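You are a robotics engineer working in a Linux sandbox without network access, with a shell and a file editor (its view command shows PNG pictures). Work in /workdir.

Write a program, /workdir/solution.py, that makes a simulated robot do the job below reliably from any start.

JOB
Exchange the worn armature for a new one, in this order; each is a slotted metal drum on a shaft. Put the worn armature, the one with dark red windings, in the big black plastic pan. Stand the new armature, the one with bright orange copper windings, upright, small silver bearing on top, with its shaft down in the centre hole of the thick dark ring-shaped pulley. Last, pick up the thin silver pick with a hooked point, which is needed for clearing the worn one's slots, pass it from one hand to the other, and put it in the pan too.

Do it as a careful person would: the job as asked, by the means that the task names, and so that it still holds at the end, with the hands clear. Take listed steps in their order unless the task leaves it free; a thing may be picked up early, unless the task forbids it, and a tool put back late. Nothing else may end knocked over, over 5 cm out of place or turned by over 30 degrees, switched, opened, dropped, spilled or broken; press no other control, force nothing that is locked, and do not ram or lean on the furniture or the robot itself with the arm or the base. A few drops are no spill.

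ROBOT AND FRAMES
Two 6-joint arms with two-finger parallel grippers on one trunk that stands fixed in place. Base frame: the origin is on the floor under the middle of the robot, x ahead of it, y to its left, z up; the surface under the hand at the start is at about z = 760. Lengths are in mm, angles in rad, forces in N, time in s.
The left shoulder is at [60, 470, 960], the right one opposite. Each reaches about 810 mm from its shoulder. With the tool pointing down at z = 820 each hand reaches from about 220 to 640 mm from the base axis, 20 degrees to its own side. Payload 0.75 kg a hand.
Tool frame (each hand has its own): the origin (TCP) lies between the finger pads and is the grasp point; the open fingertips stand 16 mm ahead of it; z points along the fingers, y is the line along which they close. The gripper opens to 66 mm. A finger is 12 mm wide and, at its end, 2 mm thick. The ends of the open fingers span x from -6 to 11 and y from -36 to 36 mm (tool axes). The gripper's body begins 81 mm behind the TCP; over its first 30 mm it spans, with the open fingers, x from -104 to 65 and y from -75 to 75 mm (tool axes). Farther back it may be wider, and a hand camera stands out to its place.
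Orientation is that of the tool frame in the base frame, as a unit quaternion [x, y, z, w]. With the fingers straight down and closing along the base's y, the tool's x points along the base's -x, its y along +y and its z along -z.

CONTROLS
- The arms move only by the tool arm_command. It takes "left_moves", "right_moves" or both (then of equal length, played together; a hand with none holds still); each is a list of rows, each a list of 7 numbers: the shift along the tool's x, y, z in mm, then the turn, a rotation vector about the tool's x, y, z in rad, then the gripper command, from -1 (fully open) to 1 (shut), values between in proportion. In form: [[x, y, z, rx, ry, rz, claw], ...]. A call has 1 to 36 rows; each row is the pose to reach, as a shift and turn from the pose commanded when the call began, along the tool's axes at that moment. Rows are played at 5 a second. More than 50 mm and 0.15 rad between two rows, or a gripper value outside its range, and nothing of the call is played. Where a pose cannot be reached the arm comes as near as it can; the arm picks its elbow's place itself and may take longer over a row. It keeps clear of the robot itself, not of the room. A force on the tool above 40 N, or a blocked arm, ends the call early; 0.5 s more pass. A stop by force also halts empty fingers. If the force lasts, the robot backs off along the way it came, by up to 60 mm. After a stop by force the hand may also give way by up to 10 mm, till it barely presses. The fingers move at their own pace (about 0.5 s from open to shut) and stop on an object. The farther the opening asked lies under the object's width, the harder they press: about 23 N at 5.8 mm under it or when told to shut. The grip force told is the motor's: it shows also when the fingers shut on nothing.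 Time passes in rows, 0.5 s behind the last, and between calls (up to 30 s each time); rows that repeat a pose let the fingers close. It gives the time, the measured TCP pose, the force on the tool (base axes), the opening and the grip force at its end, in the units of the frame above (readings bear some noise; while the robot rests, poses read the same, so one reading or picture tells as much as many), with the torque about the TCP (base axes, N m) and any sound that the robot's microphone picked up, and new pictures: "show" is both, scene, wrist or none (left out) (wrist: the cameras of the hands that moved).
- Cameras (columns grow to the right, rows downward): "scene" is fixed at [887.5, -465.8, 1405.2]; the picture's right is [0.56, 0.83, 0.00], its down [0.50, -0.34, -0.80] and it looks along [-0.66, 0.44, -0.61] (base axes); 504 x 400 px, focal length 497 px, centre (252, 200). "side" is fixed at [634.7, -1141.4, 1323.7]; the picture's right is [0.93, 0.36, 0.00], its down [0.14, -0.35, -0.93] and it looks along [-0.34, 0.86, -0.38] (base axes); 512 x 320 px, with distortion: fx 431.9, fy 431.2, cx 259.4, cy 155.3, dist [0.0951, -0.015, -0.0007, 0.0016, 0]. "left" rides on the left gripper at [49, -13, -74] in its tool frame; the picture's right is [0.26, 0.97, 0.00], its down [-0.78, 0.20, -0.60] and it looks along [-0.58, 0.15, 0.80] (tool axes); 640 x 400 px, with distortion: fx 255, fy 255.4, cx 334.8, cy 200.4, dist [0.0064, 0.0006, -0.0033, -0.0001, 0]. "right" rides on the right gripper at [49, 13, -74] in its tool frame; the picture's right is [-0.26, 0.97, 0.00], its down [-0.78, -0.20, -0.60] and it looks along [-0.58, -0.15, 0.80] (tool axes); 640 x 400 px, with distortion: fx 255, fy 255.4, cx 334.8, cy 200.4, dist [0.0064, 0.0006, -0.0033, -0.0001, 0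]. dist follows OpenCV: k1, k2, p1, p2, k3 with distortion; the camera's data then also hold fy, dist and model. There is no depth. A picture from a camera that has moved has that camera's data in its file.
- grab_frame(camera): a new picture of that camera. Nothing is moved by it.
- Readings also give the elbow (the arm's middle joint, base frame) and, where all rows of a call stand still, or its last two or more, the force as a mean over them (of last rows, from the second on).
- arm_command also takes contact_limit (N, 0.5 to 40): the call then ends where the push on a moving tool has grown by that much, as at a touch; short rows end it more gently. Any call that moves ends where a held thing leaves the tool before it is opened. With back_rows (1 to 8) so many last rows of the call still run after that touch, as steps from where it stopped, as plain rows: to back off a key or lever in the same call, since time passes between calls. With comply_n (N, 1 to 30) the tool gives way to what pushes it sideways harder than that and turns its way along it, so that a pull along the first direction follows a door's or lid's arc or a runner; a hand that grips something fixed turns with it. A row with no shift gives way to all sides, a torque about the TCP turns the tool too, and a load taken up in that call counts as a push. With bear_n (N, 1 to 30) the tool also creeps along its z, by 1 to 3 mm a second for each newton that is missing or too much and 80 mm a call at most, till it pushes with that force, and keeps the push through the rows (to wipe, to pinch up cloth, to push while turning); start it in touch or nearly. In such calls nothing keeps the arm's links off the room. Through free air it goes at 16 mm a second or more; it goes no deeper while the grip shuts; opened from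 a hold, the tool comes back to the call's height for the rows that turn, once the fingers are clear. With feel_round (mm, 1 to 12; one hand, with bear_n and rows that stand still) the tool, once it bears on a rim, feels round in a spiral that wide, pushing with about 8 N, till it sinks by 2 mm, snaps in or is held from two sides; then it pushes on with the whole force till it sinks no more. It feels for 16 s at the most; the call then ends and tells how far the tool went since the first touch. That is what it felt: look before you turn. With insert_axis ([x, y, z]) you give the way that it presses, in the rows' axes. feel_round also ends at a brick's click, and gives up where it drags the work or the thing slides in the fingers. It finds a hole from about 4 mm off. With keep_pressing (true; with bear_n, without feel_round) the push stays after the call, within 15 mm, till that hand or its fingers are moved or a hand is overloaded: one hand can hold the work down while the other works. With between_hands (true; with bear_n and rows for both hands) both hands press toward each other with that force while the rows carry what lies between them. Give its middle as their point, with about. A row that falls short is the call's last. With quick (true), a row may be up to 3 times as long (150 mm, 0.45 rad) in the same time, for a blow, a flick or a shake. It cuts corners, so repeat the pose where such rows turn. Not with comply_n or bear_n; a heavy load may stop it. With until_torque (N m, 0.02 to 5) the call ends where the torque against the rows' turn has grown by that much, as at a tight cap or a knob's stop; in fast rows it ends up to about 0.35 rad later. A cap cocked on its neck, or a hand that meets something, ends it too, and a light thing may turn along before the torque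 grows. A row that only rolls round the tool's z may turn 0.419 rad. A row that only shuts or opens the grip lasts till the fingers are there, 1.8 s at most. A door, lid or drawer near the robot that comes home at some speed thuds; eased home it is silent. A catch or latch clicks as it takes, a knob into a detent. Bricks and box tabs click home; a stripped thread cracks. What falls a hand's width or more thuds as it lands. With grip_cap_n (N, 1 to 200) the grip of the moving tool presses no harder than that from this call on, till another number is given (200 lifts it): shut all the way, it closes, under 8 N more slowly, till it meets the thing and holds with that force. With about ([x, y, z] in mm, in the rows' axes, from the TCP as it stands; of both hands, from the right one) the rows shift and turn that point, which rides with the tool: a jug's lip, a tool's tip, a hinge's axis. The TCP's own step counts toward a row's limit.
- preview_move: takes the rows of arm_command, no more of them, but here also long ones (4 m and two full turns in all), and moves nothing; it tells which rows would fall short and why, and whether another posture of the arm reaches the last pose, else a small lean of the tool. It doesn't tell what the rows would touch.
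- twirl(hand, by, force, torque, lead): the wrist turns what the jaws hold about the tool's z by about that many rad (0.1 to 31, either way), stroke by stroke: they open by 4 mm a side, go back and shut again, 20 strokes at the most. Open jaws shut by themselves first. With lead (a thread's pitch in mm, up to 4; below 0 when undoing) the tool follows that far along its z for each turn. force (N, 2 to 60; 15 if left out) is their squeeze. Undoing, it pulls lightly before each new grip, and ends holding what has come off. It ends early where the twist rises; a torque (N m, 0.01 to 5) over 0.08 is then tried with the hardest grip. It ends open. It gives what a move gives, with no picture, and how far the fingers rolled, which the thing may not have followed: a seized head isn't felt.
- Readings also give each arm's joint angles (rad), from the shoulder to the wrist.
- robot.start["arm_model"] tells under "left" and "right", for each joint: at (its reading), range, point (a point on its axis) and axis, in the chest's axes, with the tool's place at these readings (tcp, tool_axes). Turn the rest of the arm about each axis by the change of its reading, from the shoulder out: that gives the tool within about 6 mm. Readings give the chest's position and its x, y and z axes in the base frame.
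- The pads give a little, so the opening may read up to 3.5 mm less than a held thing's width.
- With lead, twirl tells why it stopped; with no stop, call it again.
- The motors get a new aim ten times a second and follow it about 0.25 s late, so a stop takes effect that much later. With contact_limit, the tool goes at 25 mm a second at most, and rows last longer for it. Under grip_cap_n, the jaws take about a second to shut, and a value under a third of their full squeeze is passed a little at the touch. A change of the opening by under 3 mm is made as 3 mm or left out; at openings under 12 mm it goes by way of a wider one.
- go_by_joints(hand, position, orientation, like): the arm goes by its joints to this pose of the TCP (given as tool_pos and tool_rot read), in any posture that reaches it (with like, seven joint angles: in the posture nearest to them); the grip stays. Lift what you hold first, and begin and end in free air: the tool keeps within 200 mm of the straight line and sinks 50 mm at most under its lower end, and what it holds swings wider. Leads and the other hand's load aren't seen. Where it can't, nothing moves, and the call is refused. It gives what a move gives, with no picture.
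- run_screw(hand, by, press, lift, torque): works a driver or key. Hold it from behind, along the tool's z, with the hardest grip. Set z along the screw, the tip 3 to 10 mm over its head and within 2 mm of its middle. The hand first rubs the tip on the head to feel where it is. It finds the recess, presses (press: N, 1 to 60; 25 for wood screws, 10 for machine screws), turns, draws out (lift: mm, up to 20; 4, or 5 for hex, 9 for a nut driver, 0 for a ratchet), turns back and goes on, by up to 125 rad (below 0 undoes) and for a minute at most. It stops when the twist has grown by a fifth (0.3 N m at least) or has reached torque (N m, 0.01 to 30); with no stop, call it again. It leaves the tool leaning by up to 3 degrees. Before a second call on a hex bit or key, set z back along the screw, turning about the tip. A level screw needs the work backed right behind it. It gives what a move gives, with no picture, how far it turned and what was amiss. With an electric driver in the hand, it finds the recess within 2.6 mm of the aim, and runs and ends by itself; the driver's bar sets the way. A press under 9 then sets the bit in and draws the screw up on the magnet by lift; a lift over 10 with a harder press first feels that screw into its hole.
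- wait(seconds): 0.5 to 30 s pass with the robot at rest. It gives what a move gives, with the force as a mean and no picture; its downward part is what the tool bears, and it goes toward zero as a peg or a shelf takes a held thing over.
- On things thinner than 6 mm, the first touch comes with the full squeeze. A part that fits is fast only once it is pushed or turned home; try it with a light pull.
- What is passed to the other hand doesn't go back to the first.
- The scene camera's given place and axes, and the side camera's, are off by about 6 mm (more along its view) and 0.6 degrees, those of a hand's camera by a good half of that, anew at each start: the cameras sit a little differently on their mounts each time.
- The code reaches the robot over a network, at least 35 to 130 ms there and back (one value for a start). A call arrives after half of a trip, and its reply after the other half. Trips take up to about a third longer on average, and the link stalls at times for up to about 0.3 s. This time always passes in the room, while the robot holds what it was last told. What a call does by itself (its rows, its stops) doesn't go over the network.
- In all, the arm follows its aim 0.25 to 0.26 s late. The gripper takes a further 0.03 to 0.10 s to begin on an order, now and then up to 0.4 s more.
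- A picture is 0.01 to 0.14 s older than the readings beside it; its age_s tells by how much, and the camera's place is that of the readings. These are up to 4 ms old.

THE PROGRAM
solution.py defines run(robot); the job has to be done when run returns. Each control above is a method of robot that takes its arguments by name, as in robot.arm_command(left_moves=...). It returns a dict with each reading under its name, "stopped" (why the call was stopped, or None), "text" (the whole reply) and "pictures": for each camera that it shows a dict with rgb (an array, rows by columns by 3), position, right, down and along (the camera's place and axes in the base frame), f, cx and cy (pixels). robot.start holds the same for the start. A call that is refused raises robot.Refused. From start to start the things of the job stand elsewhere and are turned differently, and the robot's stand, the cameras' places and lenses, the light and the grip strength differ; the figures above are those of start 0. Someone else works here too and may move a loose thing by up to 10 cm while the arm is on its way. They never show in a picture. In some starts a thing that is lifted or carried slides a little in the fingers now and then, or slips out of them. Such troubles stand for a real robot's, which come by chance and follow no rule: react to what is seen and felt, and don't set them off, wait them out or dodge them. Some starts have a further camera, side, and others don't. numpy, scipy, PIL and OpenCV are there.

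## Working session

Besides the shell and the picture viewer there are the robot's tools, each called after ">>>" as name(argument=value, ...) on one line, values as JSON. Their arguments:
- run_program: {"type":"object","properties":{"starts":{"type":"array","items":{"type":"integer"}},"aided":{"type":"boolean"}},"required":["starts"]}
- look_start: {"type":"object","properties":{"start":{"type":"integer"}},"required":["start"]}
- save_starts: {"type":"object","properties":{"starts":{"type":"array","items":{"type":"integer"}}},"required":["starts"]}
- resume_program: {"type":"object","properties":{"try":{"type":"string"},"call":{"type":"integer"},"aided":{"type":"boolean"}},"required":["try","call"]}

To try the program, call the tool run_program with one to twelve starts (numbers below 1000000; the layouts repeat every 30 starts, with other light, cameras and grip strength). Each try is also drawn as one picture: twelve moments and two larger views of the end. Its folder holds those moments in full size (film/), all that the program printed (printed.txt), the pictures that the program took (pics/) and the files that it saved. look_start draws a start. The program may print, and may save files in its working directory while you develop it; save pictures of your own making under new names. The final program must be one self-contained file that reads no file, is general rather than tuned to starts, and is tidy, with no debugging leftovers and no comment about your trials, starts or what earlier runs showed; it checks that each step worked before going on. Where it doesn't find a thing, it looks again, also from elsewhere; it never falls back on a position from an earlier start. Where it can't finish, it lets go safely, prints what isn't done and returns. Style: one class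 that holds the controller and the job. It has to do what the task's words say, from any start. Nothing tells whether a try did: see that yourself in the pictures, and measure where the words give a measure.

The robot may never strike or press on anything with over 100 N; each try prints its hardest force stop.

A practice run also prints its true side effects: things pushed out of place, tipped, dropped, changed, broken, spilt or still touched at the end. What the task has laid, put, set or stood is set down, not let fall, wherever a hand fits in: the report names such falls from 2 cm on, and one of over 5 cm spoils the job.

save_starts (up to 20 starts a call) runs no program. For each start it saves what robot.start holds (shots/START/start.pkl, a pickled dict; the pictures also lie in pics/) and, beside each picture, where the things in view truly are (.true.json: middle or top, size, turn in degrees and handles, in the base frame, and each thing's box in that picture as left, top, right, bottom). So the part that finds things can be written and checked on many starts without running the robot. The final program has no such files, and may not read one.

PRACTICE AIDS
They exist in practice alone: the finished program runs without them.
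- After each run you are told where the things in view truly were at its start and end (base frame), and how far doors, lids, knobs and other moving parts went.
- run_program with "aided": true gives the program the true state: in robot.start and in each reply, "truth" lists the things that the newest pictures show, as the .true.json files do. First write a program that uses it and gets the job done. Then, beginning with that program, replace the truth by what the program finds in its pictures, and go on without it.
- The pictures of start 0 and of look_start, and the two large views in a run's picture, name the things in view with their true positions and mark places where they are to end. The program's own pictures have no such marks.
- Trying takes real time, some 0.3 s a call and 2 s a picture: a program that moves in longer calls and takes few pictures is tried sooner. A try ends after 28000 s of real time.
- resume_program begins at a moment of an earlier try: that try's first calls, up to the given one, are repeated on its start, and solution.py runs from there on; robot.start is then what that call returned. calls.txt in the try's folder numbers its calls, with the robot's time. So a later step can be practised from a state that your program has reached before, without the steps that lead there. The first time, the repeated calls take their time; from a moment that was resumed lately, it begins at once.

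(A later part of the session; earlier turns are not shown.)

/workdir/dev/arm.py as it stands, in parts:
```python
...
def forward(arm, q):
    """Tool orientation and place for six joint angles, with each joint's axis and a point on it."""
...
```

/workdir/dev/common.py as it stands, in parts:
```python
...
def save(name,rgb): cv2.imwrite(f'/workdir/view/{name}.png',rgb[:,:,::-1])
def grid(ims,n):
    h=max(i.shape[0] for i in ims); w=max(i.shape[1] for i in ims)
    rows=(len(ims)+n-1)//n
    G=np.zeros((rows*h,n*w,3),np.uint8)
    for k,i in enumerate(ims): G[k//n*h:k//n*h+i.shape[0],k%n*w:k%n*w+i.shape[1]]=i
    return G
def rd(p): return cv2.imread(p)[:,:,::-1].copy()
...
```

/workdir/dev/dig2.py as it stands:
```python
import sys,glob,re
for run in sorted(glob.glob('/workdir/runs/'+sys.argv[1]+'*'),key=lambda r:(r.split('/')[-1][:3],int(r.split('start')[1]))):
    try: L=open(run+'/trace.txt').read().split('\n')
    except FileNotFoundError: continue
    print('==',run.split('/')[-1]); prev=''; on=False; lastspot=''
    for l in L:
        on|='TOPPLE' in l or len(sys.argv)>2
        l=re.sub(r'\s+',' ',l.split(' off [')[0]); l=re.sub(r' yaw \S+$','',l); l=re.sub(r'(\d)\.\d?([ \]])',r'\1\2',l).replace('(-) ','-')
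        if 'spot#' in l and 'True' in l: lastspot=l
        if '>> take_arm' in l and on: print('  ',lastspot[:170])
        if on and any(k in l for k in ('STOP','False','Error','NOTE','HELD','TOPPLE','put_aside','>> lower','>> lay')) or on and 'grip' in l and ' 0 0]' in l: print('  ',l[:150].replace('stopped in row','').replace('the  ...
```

>>> run_program(starts=[14,17,18,20,21,22,23,26], aided=true)

```text
start 14: the program ran to its end; ended at 235 s after 137 calls; force stops 0; side effects: none; picture: runs/014_start14/film.png
truly, at the start (base frame, mm): armature middle [320.0, -9.0, 815.0], turned 175.0 degrees; drain pan middle [340.0, -237.0, 789.0], turned -100.0 degrees; new armature middle [317.0, 284.0, 815.0], turned 37.0 degrees; pulley bore top [420.0, 100.0, 763.0], turned -90.0 degrees; hook pick middle [253.0, 73.0, 764.0], turned -85.0 degrees; armature bearing middle [320.0, -9.0, 859.0], turned to -0.0 degrees (shut 0.0, open 360.0); scorched slot wedge middle [352.0, -22.0, 829.0], turned 175.0 degrees; slot wedge middle [307.0, -41.0, 814.0], turned 175.0 degrees; slot wedge middle [298.0, -35.0, 814.0], turned 175.0 degrees; scorched slot wedge middle [349.0, 9.0, 829.0], turned 175.0 degrees; slot wedge middle [323.0, 25.0, 814.0], turned 175.0 degrees; new armature bearing middle [317.0, 284.0, 859.0], turned to 0.0 degrees (shut 0.0, open 360.0); pulley middle [420.0, 100.0, 778.0], turned -90.0 degrees; pulley bearing middle [420.0, 100.0, 781.0], turned to -0.0 degrees (shut 0.0, open 360.0); compressor shaft middle [576.0, 254.0, 878.0], turned to -0.0 degrees (shut 0.0, open 360.0); extension bar middle [614.0, -6.0, 770.0], turned -164.0 degrees
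truly, at the end (base frame, mm): armature middle [347.0, -207.0, 800.0], turned 71.0 degrees; drain pan middle [340.0, -237.0, 789.0], turned -100.0 degrees; new armature middle [420.0, 101.0, 818.0], turned 109.0 degrees; pulley bore top [420.0, 100.0, 763.0], turned -90.0 degrees; hook pick middle [253.0, 73.0, 764.0], turned -85.0 degrees; scorched slot wedge middle [341.0, -240.0, 816.0], turned 71.0 degrees; slot wedge middle [341.0, -226.0, 828.0], turned 71.0 degrees; slot wedge middle [358.0, -234.0, 819.0], turned 71.0 degrees; slot wedge middle [333.0, -219.0, 829.0], turned 71.0 degrees; scorched slot wedge middle [318.0, -219.0, 819.0], turned 71.0 degrees; armature bearing middle [321.0, -233.0, 775.0], turned to 2.8 degrees (shut 0.0, open 360.0); slot wedge middle [324.0, -181.0, 800.0], turned 71.0 degrees; slot wedge middle [330.0, -178.0, 791.0], turned 71.0 degrees; compressor shaft middle [576.0, 254.0, 878.0], turned to -0.0 degrees (shut 0.0, open 360.0); compressor middle [580.0, 261.0, 820.0], turned -90.0 degrees; new armature bearing middle [420.0, 101.0, 862.0], turned to -2.4 degrees (shut 0.0, open 360.0)
truly, parts that move: armature bearing turns from 0 (shut) to 360 (open) degrees: -0 at the start, -1.9 to 5.9 on the way, 2.8 at the end; new armature bearing turns from 0 (shut) to 360 (open) degrees: 0 at the start, -2.4 to 5 on the way, -2.4 at the end; pulley bearing turns from 0 (shut) to 360 (open) degrees: -0 at the start, -0 to -0 on the way, -0 at the end; compressor shaft turns from 0 (shut) to 360 (open) degrees: -0 at the start, -0 to -0 on the way, -0 at the end
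worn ok
new ok

start 17: the program ran to its end; ended at 259 s after 135 calls; force stops 0; side effects: none; picture: runs/014_start17/film.png
truly, at the start (base frame, mm): armature middle [423.0, -33.0, 815.0], turned -174.0 degrees; drain pan middle [360.0, -277.0, 789.0], turned 143.0 degrees; new armature middle [271.0, 190.0, 815.0], turned -12.0 degrees; pulley bore top [420.0, 100.0, 763.0], turned -90.0 degrees; hook pick middle [317.0, 5.0, 764.0], turned -62.0 degrees; new armature bearing middle [271.0, 190.0, 859.0], turned to -0.0 degrees (shut 0.0, open 360.0); armature bearing middle [423.0, -33.0, 859.0], turned to -0.0 degrees (shut 0.0, open 360.0); slot wedge middle [393.0, -16.0, 814.0], turned -174.0 degrees; pulley middle [420.0, 100.0, 778.0], turned -90.0 degrees; slot wedge middle [400.0, -8.0, 814.0], turned -174.0 degrees; pulley bearing middle [420.0, 100.0, 781.0], turned to -0.0 degrees (shut 0.0, open 360.0); compressor shaft middle [576.0, 254.0, 878.0], turned to -0.0 degrees (shut 0.0, open 360.0); socket wrench middle [534.0, 150.0, 768.0], turned 4.0 degrees; compressor middle [580.0, 261.0, 820.0], turned -90.0 degrees; cold chisel middle [629.0, 184.0, 770.0], turned 1.0 degrees; screwdriver middle [670.0, -151.0, 778.0], turned 17.0 degrees
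truly, at the end (base frame, mm): armature middle [386.0, -292.0, 800.0], turned 27.0 degrees; drain pan middle [360.0, -277.0, 789.0], turned 143.0 degrees; new armature middle [420.0, 103.0, 818.0], turned -96.0 degrees; hook pick middle [317.0, 5.0, 764.0], turned -62.0 degrees; slot wedge middle [375.0, -319.0, 818.0], turned 26.0 degrees; slot wedge middle [368.0, -302.0, 828.0], turned 26.0 degrees; scorched slot wedge middle [358.0, -311.0, 816.0], turned 26.0 degrees; slot wedge middle [368.0, -291.0, 829.0], turned 26.0 degrees; scorched slot wedge middle [357.0, -280.0, 819.0], turned 26.0 degrees; armature bearing middle [350.0, -291.0, 775.0], turned to 3.8 degrees (shut 0.0, open 360.0); slot wedge middle [389.0, -258.0, 800.0], turned 26.0 degrees; compressor shaft middle [576.0, 254.0, 878.0], turned to -0.0 degrees (shut 0.0, open 360.0); compressor middle [580.0, 261.0, 820.0], turned -90.0 degrees; new armature bearing middle [420.0, 103.0, 862.0], turned to 59.0 degrees (shut 0.0, open 360.0); pulley middle [420.0, 100.0, 778.0], turned -90.0 degrees; pulley bearing middle [420.0, 100.0, 781.0], turned to -0.0 degrees (shut 0.0, open 360.0)
truly, parts that move: new armature bearing turns from 0 (shut) to 360 (open) degrees: -0 at the start, -0 to 59 on the way, 59 at the end; armature bearing turns from 0 (shut) to 360 (open) degrees: -0 at the start, -0 to 4.8 on the way, 3.8 at the end; pulley bearing turns from 0 (shut) to 360 (open) degrees: -0 at the start, -0 to -0 on the way, -0 at the end; compressor shaft turns from 0 (shut) to 360 (open) degrees: -0 at the start, -0 to -0 on the way, -0 at the end; puller tip slides from -50 (shut) to 20 (open) mm: -0 at the start, -0 to -0 on the way, -0 at the end; long nose pliers handle turns from 0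 (shut) to 32 (open) degrees: 0 at the start, 0 to 0 on the way, 0 at the end
worn ok
new ok

start 18: the program ran to its end; ended at 228 s after 126 calls; force stops 0; side effects: none; picture: runs/014_start18/film.png
truly, at the start (base frame, mm): armature middle [355.0, -118.0, 815.0], turned -46.0 degrees; drain pan middle [351.0, -369.0, 789.0], turned -59.0 degrees; new armature middle [344.0, 191.0, 815.0], turned -70.0 degrees; pulley bore top [420.0, 0.0, 763.0], turned -90.0 degrees; hook pick middle [302.0, 59.0, 764.0], turned 134.0 degrees; new armature bearing middle [344.0, 191.0, 859.0], turned to -0.0 degrees (shut 0.0, open 360.0); armature bearing middle [355.0, -118.0, 859.0], turned to -0.0 degrees (shut 0.0, open 360.0); scorched slot wedge middle [321.0, -112.0, 829.0], turned -46.0 degrees; scorched slot wedge middle [340.0, -87.0, 829.0], turned -46.0 degrees; slot wedge middle [325.0, -102.0, 814.0], turned -46.0 degrees; pulley middle [420.0, 0.0, 778.0], turned -90.0 degrees; slot wedge middle [331.0, -93.0, 814.0], turned -46.0 degrees; pulley bearing middle [420.0, 0.0, 781.0], turned to -0.0 degrees (shut 0.0, open 360.0); slot wedge middle [350.0, -84.0, 814.0], turned -46.0 degrees; slot wedge middle [361.0, -84.0, 814.0], turned -46.0 degrees; compressor shaft middle [576.0, 154.0, 878.0], turned to -0.0 degrees (shut 0.0, open 360.0)
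truly, at the end (base frame, mm): armature middle [353.0, -344.0, 800.0], turned 12.0 degrees; drain pan middle [351.0, -369.0, 789.0], turned -59.0 degrees; new armature middle [419.0, 9.0, 818.0], turned -103.0 degrees; pulley bore top [420.0, 0.0, 763.0], turned -90.0 degrees; hook pick middle [302.0, 59.0, 764.0], turned 134.0 degrees; slot wedge middle [352.0, -363.0, 829.0], turned 12.0 degrees; slot wedge middle [342.0, -364.0, 826.0], turned 12.0 degrees; slot wedge middle [362.0, -360.0, 829.0], turned 12.0 degrees; slot wedge middle [333.0, -364.0, 820.0], turned 12.0 degrees; scorched slot wedge middle [325.0, -368.0, 796.0], turned 12.0 degrees; armature bearing middle [364.0, -378.0, 775.0], turned to -62.6 degrees (shut 0.0, open 360.0); compressor shaft middle [576.0, 154.0, 878.0], turned to -0.0 degrees (shut 0.0, open 360.0); screwdriver middle [670.0, -251.0, 778.0], turned 17.0 degrees; compressor middle [580.0, 161.0, 820.0], turned -90.0 degrees
truly, parts that move: new armature bearing turns from 0 (shut) to 360 (open) degrees: -0 at the start, -1.5 to 7.6 on the way, 5.8 at the end; armature bearing turns from 0 (shut) to 360 (open) degrees: -0 at the start, -62.6 to -0 on the way, -62.6 at the end; pulley bearing turns from 0 (shut) to 360 (open) degrees: -0 at the start, -0 to -0 on the way, 0 at the end; compressor shaft turns from 0 (shut) to 360 (open) degrees: -0 at the start, -0 to -0 on the way, -0 at the end; long nose pliers handle turns from 0 (shut) to 32 (open) degrees: 0 at the start, 0 to 0 on the way, 0 at the end
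worn ok
new ok

start 20: the program ran to its end; ended at 236 s after 126 calls; force stops 1, the hardest at 40 N; side effects: none; picture: runs/014_start20/film.png
truly, at the start (base frame, mm): armature middle [437.0, -227.0, 815.0], turned -2.0 degrees; drain pan middle [342.0, -442.0, 789.0], turned 111.0 degrees; new armature middle [415.0, 152.0, 815.0], turned -37.0 degrees; pulley bore top [420.0, -100.0, 763.0], turned -90.0 degrees; hook pick middle [262.0, -28.0, 764.0], turned 162.0 degrees; new armature bearing middle [415.0, 152.0, 859.0], turned to -0.0 degrees (shut 0.0, open 360.0); armature bearing middle [437.0, -227.0, 859.0], turned to -0.0 degrees (shut 0.0, open 360.0); scorched slot wedge middle [408.0, -246.0, 829.0], turned -2.0 degrees; scorched slot wedge middle [405.0, -215.0, 829.0], turned -2.0 degrees; compressor shaft middle [576.0, 54.0, 878.0], turned to -0.0 degrees (shut 0.0, open 360.0); slot wedge middle [410.0, -206.0, 814.0], turned -2.0 degrees; slot wedge middle [418.0, -198.0, 814.0], turned -2.0 degrees; pulley middle [420.0, -100.0, 778.0], turned -90.0 degrees; slot wedge middle [427.0, -194.0, 814.0], turned -2.0 degrees; pulley bearing middle [420.0, -100.0, 781.0], turned to -0.0 degrees (shut 0.0, open 360.0); slot wedge middle [438.0, -193.0, 814.0], turned -2.0 degrees
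truly, at the end (base frame, mm): armature middle [343.0, -476.0, 800.0], turned -47.0 degrees; drain pan middle [332.0, -448.0, 789.0], turned 115.0 degrees; new armature middle [419.0, -94.0, 818.0], turned 11.0 degrees; pulley bore top [420.0, -100.0, 763.0], turned -90.0 degrees; hook pick middle [262.0, -28.0, 764.0], turned 162.0 degrees; slot wedge middle [330.0, -462.0, 829.0], turned -47.0 degrees; slot wedge middle [337.0, -454.0, 826.0], turned -47.0 degrees; slot wedge middle [321.0, -481.0, 826.0], turned -47.0 degrees; scorched slot wedge middle [314.0, -465.0, 821.0], turned -47.0 degrees; scorched slot wedge middle [334.0, -442.0, 813.0], turned -47.0 degrees; armature bearing middle [311.0, -457.0, 775.0], turned to 0.3 degrees (shut 0.0, open 360.0); screwdriver middle [670.0, -351.0, 778.0], turned 17.0 degrees; long nose pliers handle middle [682.0, -378.0, 770.0], turned to 0.0 degrees (shut 0.0, open 32.0); long nose pliers middle [695.0, -391.0, 770.0], turned 14.0 degrees; new armature bearing middle [419.0, -94.0, 862.0], turned to 9.7 degrees (shut 0.0, open 360.0); wire scrap middle [545.0, -166.0, 766.0], turned -82.0 degrees
truly, parts that move: new armature bearing turns from 0 (shut) to 360 (open) degrees: -0 at the start, -0 to 15.7 on the way, 9.7 at the end; armature bearing turns from 0 (shut) to 360 (open) degrees: -0 at the start, -2.5 to 13.3 on the way, 0.3 at the end; compressor shaft turns from 0 (shut) to 360 (open) degrees: -0 at the start, -0 to -0 on the way, -0 at the end; pulley bearing turns from 0 (shut) to 360 (open) degrees: -0 at the start, -0 to -0 on the way, 0 at the end; long nose pliers handle turns from 0 (shut) to 32 (open) degrees: 0 at the start, 0 to 0 on the way, 0 at the end
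worn ok
new ok

start 21: the program ran to its end; ended at 198 s after 109 calls; force stops 0; side effects: none; picture: runs/014_start21/film.png
truly, at the start (base frame, mm): armature middle [481.0, -170.0, 815.0], turned -82.0 degrees; drain pan middle [380.0, -351.0, 789.0], turned -16.0 degrees; new armature middle [373.0, 116.0, 815.0], turned 61.0 degrees; pulley bore top [470.0, -50.0, 763.0], turned -90.0 degrees; hook pick middle [315.0, -105.0, 764.0], turned -77.0 degrees; new armature bearing middle [373.0, 116.0, 859.0], turned to -0.0 degrees (shut 0.0, open 360.0); pulley middle [470.0, -50.0, 778.0], turned -90.0 degrees; pulley bearing middle [470.0, -50.0, 781.0], turned to -0.0 degrees (shut 0.0, open 360.0); scorched slot wedge middle [457.0, -145.0, 829.0], turned -82.0 degrees; armature bearing middle [481.0, -170.0, 859.0], turned to -0.0 degrees (shut 0.0, open 360.0); slot wedge middle [451.0, -154.0, 814.0], turned -82.0 degrees; compressor shaft middle [626.0, 104.0, 878.0], turned to -0.0 degrees (shut 0.0, open 360.0); slot wedge middle [475.0, -204.0, 814.0], turned -82.0 degrees; slot wedge middle [465.0, -200.0, 814.0], turned -82.0 degrees; slot wedge middle [456.0, -194.0, 814.0], turned -82.0 degrees; slot wedge middle [450.0, -185.0, 814.0], turned -82.0 degrees
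truly, at the end (base frame, mm): armature middle [349.0, -341.0, 800.0], turned 176.0 degrees; drain pan middle [380.0, -351.0, 789.0], turned -16.0 degrees; new armature middle [472.0, -50.0, 818.0], turned -35.0 degrees; hook pick middle [313.0, -106.0, 764.0], turned -84.0 degrees; slot wedge middle [368.0, -353.0, 826.0], turned 176.0 degrees; slot wedge middle [367.0, -342.0, 829.0], turned 176.0 degrees; scorched slot wedge middle [378.0, -360.0, 813.0], turned 176.0 degrees; slot wedge middle [361.0, -322.0, 826.0], turned 176.0 degrees; scorched slot wedge middle [377.0, -329.0, 821.0], turned 176.0 degrees; slot wedge middle [356.0, -314.0, 821.0], turned 176.0 degrees; slot wedge middle [350.0, -309.0, 814.0], turned 176.0 degrees; slot wedge middle [344.0, -307.0, 805.0], turned 176.0 degrees; armature bearing middle [385.0, -333.0, 775.0], turned to -1.2 degrees (shut 0.0, open 360.0); new armature bearing middle [472.0, -50.0, 862.0], turned to -0.0 degrees (shut 0.0, open 360.0)
truly, parts that move: new armature bearing turns from 0 (shut) to 360 (open) degrees: -0 at the start, -0 to -0 on the way, -0 at the end; pulley bearing turns from 0 (shut) to 360 (open) degrees: -0 at the start, -0 to -0 on the way, 0 at the end; armature bearing turns from 0 (shut) to 360 (open) degrees: -0 at the start, -1.2 to 2.5 on the way, -1.2 at the end; compressor shaft turns from 0 (shut) to 360 (open) degrees: -0 at the start, -0 to -0 on the way, -0 at the end; long nose pliers handle turns from 0 (shut) to 32 (open) degrees: 0 at the start, 0 to 0 on the way, 0 at the end; puller tip slides from -50 (shut) to 20 (open) mm: -0 at the start, -0 to -0 on the way, -0 at the end
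worn ok
new ok

start 22: the program ran to its end; ended at 157 s after 91 calls; force stops 0; side effects: none; picture: runs/014_start22/film.png
truly, at the start (base frame, mm): armature middle [423.0, -95.0, 815.0], turned -83.0 degrees; drain pan middle [433.0, -303.0, 789.0], turned -66.0 degrees; new armature middle [348.0, 270.0, 815.0], turned -144.0 degrees; pulley bore top [470.0, 50.0, 763.0], turned -90.0 degrees; hook pick middle [367.0, 39.0, 764.0], turned -73.0 degrees; armature bearing middle [423.0, -95.0, 859.0], turned to -0.0 degrees (shut 0.0, open 360.0); new armature bearing middle [348.0, 270.0, 859.0], turned to 0.0 degrees (shut 0.0, open 360.0); scorched slot wedge middle [399.0, -70.0, 829.0], turned -83.0 degrees; slot wedge middle [393.0, -79.0, 814.0], turned -83.0 degrees; scorched slot wedge middle [429.0, -61.0, 829.0], turned -83.0 degrees; slot wedge middle [408.0, -64.0, 814.0], turned -83.0 degrees; slot wedge middle [418.0, -61.0, 814.0], turned -83.0 degrees; pulley middle [470.0, 50.0, 778.0], turned -90.0 degrees; pulley bearing middle [470.0, 50.0, 781.0], turned to -0.0 degrees (shut 0.0, open 360.0); compressor shaft middle [626.0, 204.0, 878.0], turned to -0.0 degrees (shut 0.0, open 360.0); socket wrench middle [584.0, 100.0, 768.0], turned 4.0 degrees
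truly, at the end (base frame, mm): armature middle [443.0, -329.0, 800.0], turned -113.0 degrees; drain pan middle [433.0, -303.0, 789.0], turned -66.0 degrees; pulley bore top [470.0, 50.0, 763.0], turned -90.0 degrees; hook pick middle [367.0, 39.0, 764.0], turned -73.0 degrees
truly, parts that move: armature bearing turns from 0 (shut) to 360 (open) degrees: -0 at the start, -3 to 15.4 on the way, 15.4 at the end; new armature bearing turns from 0 (shut) to 360 (open) degrees: 0 at the start, 0 to 7.6 on the way, 7.6 at the end; pulley bearing turns from 0 (shut) to 360 (open) degrees: -0 at the start, -0 to -0 on the way, -0 at the end; compressor shaft turns from 0 (shut) to 360 (open) degrees: -0 at the start, -0 to -0 on the way, -0 at the end; long nose pliers handle turns from 0 (shut) to 32 (open) degrees: 0 at the start, 0 to 0 on the way, 0 at the end
worn ok
new the new armature was not found

start 23: the program ran to its end; ended at 184 s after 104 calls; force stops 0; side effects: none; picture: runs/014_start23/film.png
truly, at the start (base frame, mm): armature middle [483.0, -107.0, 815.0], turned -8.0 degrees; drain pan middle [445.0, -319.0, 789.0], turned -74.0 degrees; new armature middle [359.0, 193.0, 815.0], turned -82.0 degrees; pulley bore top [470.0, 50.0, 763.0], turned -90.0 degrees; hook pick middle [295.0, -71.0, 764.0], turned -101.0 degrees; new armature bearing middle [359.0, 193.0, 859.0], turned to 0.0 degrees (shut 0.0, open 360.0); armature bearing middle [483.0, -107.0, 859.0], turned to -0.0 degrees (shut 0.0, open 360.0); scorched slot wedge middle [452.0, -123.0, 829.0], turned -8.0 degrees; slot wedge middle [468.0, -138.0, 814.0], turned -8.0 degrees; slot wedge middle [459.0, -132.0, 814.0], turned -8.0 degrees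; scorched slot wedge middle [452.0, -92.0, 829.0], turned -8.0 degrees; pulley middle [470.0, 50.0, 778.0], turned -90.0 degrees; pulley bearing middle [470.0, 50.0, 781.0], turned to -0.0 degrees (shut 0.0, open 360.0); compressor shaft middle [626.0, 204.0, 878.0], turned to -0.0 degrees (shut 0.0, open 360.0); socket wrench middle [584.0, 100.0, 768.0], turned 4.0 degrees; screwdriver middle [720.0, -201.0, 778.0], turned 17.0 degrees
truly, at the end (base frame, mm): armature middle [433.0, -293.0, 800.0], turned 51.0 degrees; drain pan middle [446.0, -323.0, 789.0], turned -76.0 degrees; new armature middle [469.0, 53.0, 818.0], turned -71.0 degrees; hook pick middle [295.0, -71.0, 764.0], turned -101.0 degrees; scorched slot wedge middle [404.0, -315.0, 805.0], turned 51.0 degrees; armature bearing middle [435.0, -330.0, 775.0], turned to -5.5 degrees (shut 0.0, open 360.0); compressor shaft middle [626.0, 204.0, 878.0], turned to -0.0 degrees (shut 0.0, open 360.0); compressor middle [630.0, 211.0, 820.0], turned -90.0 degrees; new armature bearing middle [469.0, 53.0, 862.0], turned to 0.0 degrees (shut 0.0, open 360.0)
truly, parts that move: new armature bearing turns from 0 (shut) to 360 (open) degrees: 0 at the start, 0 to 0 on the way, 0 at the end; armature bearing turns from 0 (shut) to 360 (open) degrees: -0 at the start, -6.7 to 5.4 on the way, -5.5 at the end; pulley bearing turns from 0 (shut) to 360 (open) degrees: -0 at the start, -0 to -0 on the way, -0 at the end; compressor shaft turns from 0 (shut) to 360 (open) degrees: -0 at the start, -0 to -0 on the way, -0 at the end; long nose pliers handle turns from 0 (shut) to 32 (open) degrees: 0 at the start, 0 to 0 on the way, 0 at the end
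worn ok
new ok

start 26: the program ran to its end; ended at 202 s after 118 calls; force stops 1, the hardest at 41 N; side effects: spare armature on the floor; picture: runs/014_start26/film.png
truly, at the start (base frame, mm): armature middle [482.0, -172.0, 815.0], turned 161.0 degrees; drain pan middle [385.0, -441.0, 789.0], turned -111.0 degrees; new armature middle [373.0, 55.0, 815.0], turned -4.0 degrees; pulley bore top [470.0, -50.0, 763.0], turned -90.0 degrees; hook pick middle [362.0, -105.0, 764.0], turned -75.0 degrees; new armature bearing middle [373.0, 55.0, 859.0], turned to -0.0 degrees (shut 0.0, open 360.0); pulley middle [470.0, -50.0, 778.0], turned -90.0 degrees; armature bearing middle [482.0, -172.0, 859.0], turned to -0.0 degrees (shut 0.0, open 360.0); pulley bearing middle [470.0, -50.0, 781.0], turned to -0.0 degrees (shut 0.0, open 360.0); slot wedge middle [471.0, -205.0, 814.0], turned 161.0 degrees; slot wedge middle [481.0, -207.0, 814.0], turned 161.0 degrees; slot wedge middle [461.0, -200.0, 814.0], turned 161.0 degrees; scorched slot wedge middle [509.0, -193.0, 829.0], turned 161.0 degrees; scorched slot wedge middle [515.0, -162.0, 829.0], turned 161.0 degrees; socket wrench middle [584.0, 0.0, 768.0], turned 4.0 degrees; screwdriver middle [720.0, -301.0, 778.0], turned 17.0 degrees
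truly, at the end (base frame, mm): armature middle [399.0, -411.0, 800.0], turned 68.0 degrees; drain pan middle [385.0, -441.0, 789.0], turned -111.0 degrees; pulley bore top [470.0, -50.0, 763.0], turned -90.0 degrees; hook pick middle [362.0, -105.0, 764.0], turned -75.0 degrees; slot wedge middle [384.0, -422.0, 829.0], turned 68.0 degrees; slot wedge middle [392.0, -430.0, 828.0], turned 68.0 degrees; scorched slot wedge middle [369.0, -422.0, 819.0], turned 68.0 degrees; slot wedge middle [374.0, -405.0, 823.0], turned 68.0 degrees; scorched slot wedge middle [391.0, -444.0, 816.0], turned 68.0 degrees; armature bearing middle [372.0, -436.0, 775.0], turned to 2.2 degrees (shut 0.0, open 360.0)
truly, parts that move: new armature bearing turns from 0 (shut) to 360 (open) degrees: -0 at the start, -0 to 10.1 on the way, 10.1 at the end; armature bearing turns from 0 (shut) to 360 (open) degrees: -0 at the start, -7.8 to 2.2 on the way, 2.2 at the end; pulley bearing turns from 0 (shut) to 360 (open) degrees: -0 at the start, -0 to -0 on the way, -0 at the end; long nose pliers handle turns from 0 (shut) to 32 (open) degrees: 0 at the start, 0 to 0 on the way, 0 at the end; puller tip slides from -50 (shut) to 20 (open) mm: -0 at the start, -0 to -0 on the way, -0 at the end; compressor shaft turns from 0 (shut) to 360 (open) degrees: -0 at the start, -0 to -0 on the way, -0 at the end
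worn ok
new the new armature was not found
```

```bash
cd /workdir/dev; python dig2.py 014 | cut -c1-150 | grep -v ">> lay_\|>> lower"
```

```text
== 014_start14
   [15 t30] TOPPLE worn 192.38
   [27 t50] spot#8 r worn False [312 -0 815 ] tilt 0 az 0 -----true [227 -24 794] tilt 132
   [30 t55] spot#9 r worn True [218 -16 793] tilt 130 az -170 -(s0.68 w0.99) -true [227 -24 794] tilt 132
   [42 t71] grip r [19 13 9 0 0] F [-1 0 -2] gap 9.40 21.10 
   [46 t76] HELD#13 True neck [ 0 -1 16] pitch 14 roll -0 c [211 -20 833] tilt 167 s0.14>0.55 true [220 -25 834] tilt 168
   [49 t86] HELD#14 True neck [ 0 -0 15] pitch 14 roll -0 c [ 319 -218 903] tilt 164 s0.59>0.59 true [ 324 -225 903] tilt 165
   [63 t114] spot#18 l new False [325 283 815] tilt 0 az 0 -true [317 284 815] tilt 0
   [69 t124] TOPPLE new 25.13
   [76 t134] spot#23 l new True [422 361 795] tilt 123 az 43 -(s0.70 w0.90) true [417 356 796] tilt 125
   [86 t147] grip l [19 13 9 0 0] F [ 3 -1 5] gap 9.40 20.70 
   [90 t153] HELD#27 True neck [ 7 -0 13] pitch -33 roll -0 c [430 373 841] tilt 154 s0.23>0.61 true [428 368 841] tilt 164
   [90 t153] >> put_aside left
   [102 t182] spot#28 l new True [416 361 796] tilt 88 az -87 (s0.74 w0.98) true [413 358 798] tilt 90
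   [113 t196] grip l [36 30 26 0 0] F [-10 6 1] gap 26.10 21.10 
   [117 t202] HELD#32 True neck [ 4 -0 11] pitch -0 roll 0 c [419 374 844] tilt 29 s0.17>0.57 true [415 371 844] tilt 29
   [120 t211] HELD#33 True neck [ 4 -0 12 ] pitch 1 roll 0 c [422 105 872] tilt 1 s0.60>0.60 true [419 101 870] tilt 1
   [124 t215] HELD#34 True neck [ 4 -0 11] pitch 0 roll -0 c [422 103 865 ] tilt 0 s0.59>0.59 true [419 99 862] tilt 0
== 014_start17
   [14 t29] TOPPLE worn 35.30
   [23 t47] spot#8 r worn True [510 9 797] tilt 56 az -145 -(s0.47 w0.77) ----true [504 -5 798] tilt 116
   [27 t54] spot#10 r worn False [507 8 799 ] tilt 54 az -146 -true [504 -5 798] tilt 116
   [28 t56] << take_armature False
   [32 t64] spot#12 r worn True [510 7 796] tilt 125 az 24 -(s0.50 w0.72) ---true [504 -5 798] tilt 116
   [35 t72] << take_armature False
   [39 t80] spot#15 r worn True [510 7 796 ] tilt 125 az 25 -(s0.46 w0.69) ---true [504 -5 798] tilt 116
   [48 t95] grip r [19 13 9 0 0] F [-2 -3 5] gap 9.20 33.40 
   [52 t102] HELD#19 True neck [ 3 -0 15] pitch 36 roll -0 c [518 12 845] tilt 164 s0.17>0.41 true [516 1 844] tilt 161
   [55 t113] HELD#20 True neck [ 3 0 15 ] pitch 36 roll 0 c [ 363 -284 904] tilt 165 s0.46>0.52 true [ 355 -292 904] tilt 168
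   [69 t144] spot#24 l new False [277 171 814] tilt 0 az 0 --true [271 190 815] tilt 0
   [75 t155] TOPPLE new 205.37
   [83 t167] spot#29 l new True [230 163 794] tilt 82 az -144 -(s0.54 w0.72) ---true [221 157 799] tilt 79
   [91 t180] grip l [19 13 9 0 0] F [-4 3 2] gap 9.20 32.70 
   [95 t187] HELD#33 True neck [ 1 0 14] pitch -10 roll -0 c [223 159 840] tilt 173 s0.14>0.66 true [217 154 841] tilt 172
   [95 t187] >> put_aside left
   [104 t210] spot#34 l new True [279 161 795] tilt 90 az -15 (s0.61 w0.89) true [269 155 798] tilt 90
   [112 t219] spot#37 l new False [276 160 799 ] tilt 91 az -15 -true [269 155 798] tilt 90
   [114 t223] grip l [36 30 26 0 0] F [ 4 -3 -2] gap 26.20 32.70 
   [118 t229] HELD#38 True neck [ 3 -0 11] pitch 7 roll -0 c [261 167 846] tilt 33 s0.19>0.56 true [255 161 846] tilt 33
   [121 t236] HELD#39 True neck [ 3 -0 11] pitch 7 roll -0 c [427 110 873] tilt 0 s0.54>0.54 true [419 103 873] tilt 1
   [125 t240] HELD#40 True neck [ 3 -0 11] pitch 7 roll -0 c [427 111 866] tilt 0 s0.54>0.54 true [420 104 865] tilt 1
== 014_start18
   [14 t31] TOPPLE worn 78.23
   [23 t48] spot#8 r worn False [ 352 -121 815 ] tilt 0 az 0 -true [212 -47 798] tilt 90
   [27 t52] spot#9 r worn True [207 -50 795] tilt 89 az 89 -(s0.71 w0.83) --true [212 -47 798] tilt 90
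   [35 t63] grip r [19 13 9 0 0] F [ -8 -12 2] gap 9.40 33.30 
   [39 t69] HELD#13 True neck [ 0 -3 19] pitch -11 roll -0 c [196 -31 836 ] tilt 151 s0.11>0.39 true [205 -34 844] tilt 160
   [43 t81] HELD#14 True neck [-3 -0 9] pitch -2 roll -0 c [ 328 -377 909] tilt 155 s0.43>0.69 true [ 334 -375 909] tilt 157
   [59 t115] spot#18 l new False [355 198 814] tilt 0 az 0 --true [344 191 815] tilt 0
   [65 t125] TOPPLE new 339.76
   [72 t136] spot#23 l new True [449 134 794] tilt 123 az -22 -(s0.71 w0.99) true [451 136 796] tilt 125
   [82 t148] grip l [19 13 9 0 0] F [ 7 -7 0] gap 9.40 32.90 
   [86 t153] HELD#27 True neck [ 0 -0 11] pitch -5 roll -0 c [457 124 845] tilt 167 s0.15>0.59 true [461 129 844] tilt 167
   [86 t153] >> put_aside left
   [95 t178] spot#28 l new True [361 207 798] tilt 90 az -74 (s0.76 w1.04) true [364 209 798] tilt 90
   [106 t193] grip l [36 30 26 0 0] F [ 2 -2 0] gap 26.10 32.30 
   [110 t198] HELD#32 True neck [ 4 0 10] pitch 7 roll -0 c [355 219 848] tilt 30 s0.17>0.56 true [357 224 847] tilt 29
   [113 t207] HELD#33 True neck [ 4 -0 10] pitch 8 roll -0 c [411 4 871] tilt 10 s0.52>0.52 true [417 10 871] tilt 11
   [116 t209] HELD#34 True neck [ 4 -0 10] pitch 8 roll -0 c [411 3 864] tilt 12 s0.52>0.52 true [417 9 864] tilt 13
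== 014_start20
   [15 t28] TOPPLE worn 242.31
   [25 t45] spot#8 r worn True [ 434 -361 796] tilt 123 az -168 -(s0.63 w0.87) --true [ 424 -358 797] tilt 124
   [33 t56] grip r [19 13 9 0 0] F [-1 0 -1] gap 9.30 23.70 
   [37 t62] HELD#12 True neck [ 2 0 14] pitch 7 roll 0 c [ 427 -362 840] tilt 171 s0.13>0.56 true [ 419 -359 840] tilt 172
   [40 t70] HELD#13 True neck [ 3 0 13] pitch 6 roll 0 c [ 327 -463 903] tilt 166 s0.67>0.67 true [ 320 -459 903] tilt 166
   [59 t106] TOPPLE new 198.13
   [67 t118] spot#22 l new True [344 93 795] tilt 121 az -142 -(s0.77 w0.87) true [339 91 796] tilt 125
   [75 t129] grip l [19 13 9 0 0] F [ 14 -15 0] gap 9.30 24.00 
   [79 t135] HELD#26 True neck [ 5 0 11] pitch 12 roll 0 c [334 86 846] tilt 167 s0.18>0.54 true [330 83 847] tilt 165
   [79 t135] >> put_aside left
   [88 t160] spot#27 l new True [375 161 797] tilt 89 az -104 (s0.81 w1.07) true [371 158 798] tilt 90
   [98 t174] grip l [36 30 26 0 0] F [ 2 -4 -1] gap 26.20 23.80 
   [102 t180] HELD#31 True neck [7 0 8] pitch -3 roll -0 c [382 176 851 ] tilt 32 s0.19>0.60 true [378 175 851] tilt 32
   [107 t195] HELD#32 True neck [ 5 0 10] pitch 45 roll 0 c [375 151 843] tilt 24 s0.30>0.54 true [372 150 843] tilt 26
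   [111 t208] HELD#33 True neck [ 5 0 10] pitch 45 roll -0 c [427 -96 871] tilt 0 s0.51>0.51 true [421 -98 871] tilt 2
   [116 t213] HELD#34 True neck [ 7 0 19] pitch 44 roll 0 c [ 429 -100 857 ] tilt 0 s0.28>0.39 true [421 -97 859] tilt 1
   [117 t218] move l [423 -88 912] err [ -1 1 -17] 1 F [-4 3 -1] gap 25.90 bend 0.97 STOP  2 (left hand): the force on the tool passed its 
== 014_start21
   [14 t28] TOPPLE worn 135.88
   [23 t44] spot#8 r worn False [ 493 -177 815 ] tilt 0 az 0 -true [ 337 -142 796] tilt 124
   [27 t48] spot#9 r worn False [ 493 -177 815 ] tilt 0 az 0 --true [ 337 -142 796] tilt 124
   [29 t53] spot#10 r worn False [ 493 -177 815 ] tilt 0 az 0 ---true [ 337 -142 796] tilt 124
   [33 t59] spot#12 r worn True [ 349 -145 795] tilt 122 az 101 (s0.63 w0.90) true [ 337 -142 796] tilt 124
   [40 t68] spot#15 r worn False [ 347 -145 795] tilt 123 az 101 (s0.46 w0.62) true [ 337 -142 796] tilt 124
   [43 t72] grip r [19 13 9 0 0] F [ 0 1 -1] gap 9.50 21.00 
   [47 t78] HELD#16 True neck [ 1 -0 11] pitch -15 roll 0 c [ 346 -134 840] tilt 170 s0.18>0.64 true [ 336 -130 840] tilt 169
   [50 t87] HELD#17 True neck [ 1 -0 11 ] pitch -15 roll -0 c [ 389 -337 905] tilt 163 s0.60>0.60 true [ 381 -330 905] tilt 163
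   [64 t114] spot#21 l new False [365 113 814] tilt 0 az 0 ---true [373 116 815] tilt 0
   [70 t123] TOPPLE new 266.08
   [77 t134] spot#26 l new True [315 56 797] tilt 92 az 46 -(s0.57 w0.79) (s0.46 w0.59) true [312 54 798] tilt 90
   [83 t144] spot#29 l new False [312 55 796] tilt 92 az 47 -true [312 54 798] tilt 90
   [85 t146] grip l [36 30 26 0 0] F [ 11 -10 -2] gap 26.40 21.00 
   [89 t152] HELD#30 True neck [ 5 0 11] pitch -12 roll 0 c [305 48 842] tilt 20 s0.16>0.53 true [306 48 844] tilt 19
   [93 t166] HELD#31 True neck [ 6 0 13] pitch 45 roll 0 c [320 57 836] tilt 18 s0.20>0.52 true [319 59 834] tilt 19
   [96 t176] HELD#32 True neck [ 6 0 13] pitch 46 roll 0 c [473 -48 875 ] tilt 0 s0.48>0.48 true [471 -49 873] tilt 2
   [99 t179] HELD#33 True neck [ 6 0 13] pitch 46 roll 0 c [475 -47 867] tilt 0 s0.47>0.47 true [473 -49 866] tilt 3
== 014_start22
   [14 t31] TOPPLE worn 179.09
   [24 t48] spot#8 r worn False [428 -88 815 ] tilt 0 az 0 -true [290 -83 796] tilt 125
   [27 t51] spot#9 r worn True [294 -76 794] tilt 125 az 164 (s0.54 w0.80) true [290 -83 796] tilt 125
   [36 t64] grip r [19 13 9 0 0] F [-1 -2 -3] gap 9.40 33.00 
   [40 t70] HELD#13 True neck [-0 0 17 ] pitch 8 roll 0 c [291 -76 836] tilt 174 s0.10>0.44 true [287 -81 836] tilt 173
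   [43 t80] HELD#14 True neck [-1 1 16] pitch 10 roll 0 c [ 424 -307 900] tilt 161 s0.53>0.53 true [ 418 -313 899] tilt 162
   [58 t109] spot#18 l new False [360 261 814] tilt 0 az 0 -true [348 270 815] tilt 0
   [64 t119] TOPPLE new 215.08
   [71 t130] spot#23 l new False [347 277 815 ] tilt 0 az 0 -true [ 37 212 83] tilt 91
   [75 t134] spot#24 l new False [347 277 815 ] tilt 0 az 0 -true [ 37 212 83] tilt 91
   [77 t137] spot#25 l new False [347 277 815 ] tilt 0 az 0 -true [ 37 212 83] tilt 91
   [79 t140] spot#26 l new False None None --true [ 37 212 83] tilt 91
   [81 t143] spot#27 l new False None None true [ 37 212 83] tilt 91
   [83 t146] spot#28 l new False None None true [ 37 212 83] tilt 91
   [85 t148] spot#29 l new False None None true [ 37 212 83] tilt 91
   [87 t151] spot#30 l new False None None true [ 37 212 83] tilt 91
   [89 t154] spot#31 l new False None None true [ 37 212 83] tilt 91
   [91 t157] spot#32 l new False None None true [ 37 212 83] tilt 91
== 014_start23
   [14 t30] TOPPLE worn 288.92
   [24 t48] spot#8 r worn True [ 510 -138 799] tilt 89 az -74 -(s0.70 w0.91) -true [ 517 -164 798] tilt 90
   [35 t65] grip r [19 13 9 0 0] F [10 11 -1] gap 9.40 32.40 
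   [39 t71] HELD#12 True neck [ 2 0 14] pitch 6 roll -0 c [ 526 -143 844] tilt 155 s0.18>0.59 true [ 534 -169 843] tilt 156
   [42 t79] HELD#13 True neck [ 2 -0 14] pitch 5 roll -0 c [ 436 -303 905] tilt 164 s0.63>0.63 true [ 438 -326 904] tilt 164
   [64 t121] TOPPLE new 181.30
   [71 t132] spot#22 l new True [313 258 791] tilt 54 az -50 -(s0.69 w0.88) true [311 249 797] tilt 53
   [80 t144] grip l [36 30 26 0 0] F [ 5 -5 0] gap 26.10 32.40 
   [84 t149] HELD#26 True neck [ 4 0 13] pitch 29 roll 0 c [303 267 844] tilt 27 s0.26>0.56 true [301 262 845] tilt 25
   [87 t158] HELD#27 True neck [ 4 -0 13] pitch 29 roll -0 c [472 61 871 ] tilt 0 s0.48>0.48 true [468 55 871] tilt 1
   [90 t162] HELD#28 True neck [ 4 0 13] pitch 29 roll 0 c [472 58 866] tilt 0 s0.47>0.47 true [468 52 867] tilt 1
== 014_start26
   [14 t29] TOPPLE worn 333.63
   [23 t47] spot#8 r worn True [ 534 -190 798] tilt 89 az -33 -(s0.78 w1.04) true [ 536 -211 798] tilt 90
   [34 t62] grip r [19 13 9 0 0] F [ 2 0 -2] gap 9.40 33.20 
   [39 t70] HELD#12 False neck [ 4 -1 10] pitch -78 roll -0 c [ 565 -217 887] tilt 89 s0.47>0.47 true [ 547 -207 842] tilt 165
   [39 t70] << take_armature False
   [39 t70] >> put_aside right
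   [44 t81] move r [ 529 -194 803] err [ 5 13 43] 4 F [6 5 5] gap 9.40 bend 1.26 STOP  13 (right hand): the force on the tool passed its li
   [51 t94] spot#14 r worn True [ 530 -177 799] tilt 114 az 11 -(s0.81 w1.02) -true [ 534 -196 798] tilt 116
   [63 t109] grip r [19 13 9 0 0] F [13 10 0] gap 9.40 32.90 
   [67 t114] HELD#18 True neck [ 3 -0 13] pitch 9 roll -0 c [ 533 -176 843] tilt 174 s0.16>0.57 true [ 539 -194 841] tilt 174
   [70 t124] HELD#19 True neck [ 3 -0 13] pitch 9 roll -0 c [ 378 -420 903] tilt 165 s0.61>0.61 true [ 376 -433 902] tilt 166
   [90 t162] TOPPLE new 184.60
   [98 t174] spot#28 l new False [382 56 815 ] tilt 0 az 0 -true [1098 -327 38] tilt 90
   [102 t178] spot#29 l new False [382 56 815 ] tilt 0 az 0 -true [1090 -324 38] tilt 90
   [104 t182] spot#30 l new False [382 56 815 ] tilt 0 az 0 -true [1090 -324 38] tilt 90
   [106 t185] spot#31 l new False None None true [1090 -324 38] tilt 90
   [108 t188] spot#32 l new False None None true [1090 -324 38] tilt 90
   [110 t190] spot#33 l new False None None true [1090 -324 38] tilt 90
   [112 t193] spot#34 l new False None None true [1090 -324 38] tilt 90
   [114 t196] spot#35 l new False None None true [1090 -324 38] tilt 90
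   [116 t199] spot#36 l new False None None true [1090 -324 38] tilt 90
   [118 t202] spot#37 l new False None None true [1090 -324 38] tilt 90
```

```bash
cd /workdir/dev; cat > t24.py <<'E'
import glob, numpy as np
from arm import *
arm=SimpleNamespace(shoulder=np.array([60,470,960.]),links=np.array([306,300,200.]),held=None)
np.set_printoptions(precision=2,suppress=True,linewidth=160)
for run in sorted(glob.glob('../runs/014*')):
    rows=[l.split() for l in open(run+'/lags.txt')]
    X=[];Y=[];B=[];H=[]
    for r in rows:
        if r[2]=='0': continue
        v=np.array(r[3:],float); q,lag,F,T=v[:6],v[6:12],v[12:15],v[15:18]
        R,p,ax,pt=forward(arm,q); tau=np.cross(ax,(p-pt)/1e3)@F+ax@T
        X.append(lag);Y.append(tau);B.append((q[2],np.linalg.norm(F),np.linalg.norm(T)));H.append(r[1] in('worn','new'))
    X,Y,B,H=map(np.array,(X,Y,B,H))
    print(run[8:],'tau range',[np.percentile(Y[:,j],(5,95)).round(1).tolist() for j in (0,1,2,4)],'corr',np.array([np.corrcoef(X[:,j],Y[:,j])[0,1] for j in range(6)]))
    for lo,hi in ((0.6,0.95),(0.95,1.1),(1.1,1.4),(1.4,3)):
        print('   bend',lo,hi,*['%s n%d max%.0f'%('held' if h else 'free',k.sum(),B[k,1].max()) for h in (0,1) if (k:=(B[:,0]>lo)&(B[:,0]<hi)&(H==h)).any()],end=';')
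    print()
E
python t24.py; python - <<'E'
from common import *
save('a',grid([rd('../runs/014_start22/film.png')[:600],rd('../runs/014_start26/film.png')[:600]],1))
E
```

```text
014_start14 tau range [[-1.3, 0.8], [-3.1, 4.6], [-6.0, 6.0], [-4.8, 4.1]] corr [-0.29 -0.58 -0.7   0.06 -0.2  -0.24]
   bend 0.6 0.95 free n6 max29 held n2 max26;   bend 0.95 1.1 free n8 max25 held n9 max25;   bend 1.1 1.4 free n14 max23 held n1 max25;   bend 1.4 3 free n27 max17 held n14 max20;
014_start17 tau range [[-0.9, 1.1], [-3.6, 3.9], [-5.2, 5.5], [-3.6, 3.8]] corr [-0.13 -0.7  -0.68 -0.23 -0.21 -0.1 ]
   bend 0.6 0.95 free n3 max23;   bend 0.95 1.1 free n7 max19 held n1 max2;   bend 1.1 1.4 free n20 max21 held n9 max21;   bend 1.4 3 free n25 max19 held n10 max19;
014_start18 tau range [[-0.8, 0.9], [-3.4, 3.8], [-5.1, 6.1], [-3.8, 3.5]] corr [-0.23 -0.58 -0.77 -0.3  -0.03 -0.01]
   bend 0.6 0.95;   bend 0.95 1.1 free n9 max23 held n7 max25;   bend 1.1 1.4 free n16 max21 held n3 max21;   bend 1.4 3 free n23 max18 held n11 max20;
014_start20 tau range [[-0.9, 1.1], [-3.2, 4.2], [-6.0, 6.4], [-4.3, 4.0]] corr [-0.05 -0.6  -0.76 -0.18 -0.03 -0.13]
   bend 0.6 0.95 held n5 max18;   bend 0.95 1.1 free n11 max24 held n3 max11;   bend 1.1 1.4 free n22 max23 held n3 max23;   bend 1.4 3 free n12 max15 held n10 max22;
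014_start21 tau range [[-1.2, 1.0], [-3.4, 4.6], [-5.1, 6.5], [-4.0, 4.1]] corr [-0.09 -0.59 -0.82 -0.25  0.05 -0.22]
   bend 0.6 0.95 free n1 max9;   bend 0.95 1.1 free n14 max24 held n7 max33;   bend 1.1 1.4 free n12 max25 held n2 max15;   bend 1.4 3 free n15 max18 held n6 max25;
014_start22 tau range [[-0.9, 0.6], [-3.1, 4.1], [-6.2, 6.2], [-4.1, 4.0]] corr [-0.09 -0.45 -0.87 -0.17  0.03  0.05]
   bend 0.6 0.95 free n4 max28;   bend 0.95 1.1 free n4 max23;   bend 1.1 1.4 free n19 max25 held n2 max19;   bend 1.4 3 free n14 max16 held n5 max21;
014_start23 tau range [[-1.3, 1.6], [-2.9, 4.4], [-4.9, 6.2], [-4.2, 3.9]] corr [-0.29 -0.52 -0.7  -0.14 -0.24  0.12]
   bend 0.6 0.95 free n4 max20;   bend 0.95 1.1 free n6 max26;   bend 1.1 1.4 free n16 max23 held n15 max26;   bend 1.4 3 free n15 max18 held n5 max22;
014_start26 tau range [[-0.7, 2.5], [-11.9, 4.2], [-6.2, 6.1], [-4.0, 3.9]] corr [-0.77 -0.74 -0.79  0.14 -0.24 -0.21]
   bend 0.6 0.95 free n1 max9;   bend 0.95 1.1 free n15 max26 held n1 max24;   bend 1.1 1.4 free n27 max23 held n5 max31;   bend 1.4 3 free n10 max15 held n5 max18;
```

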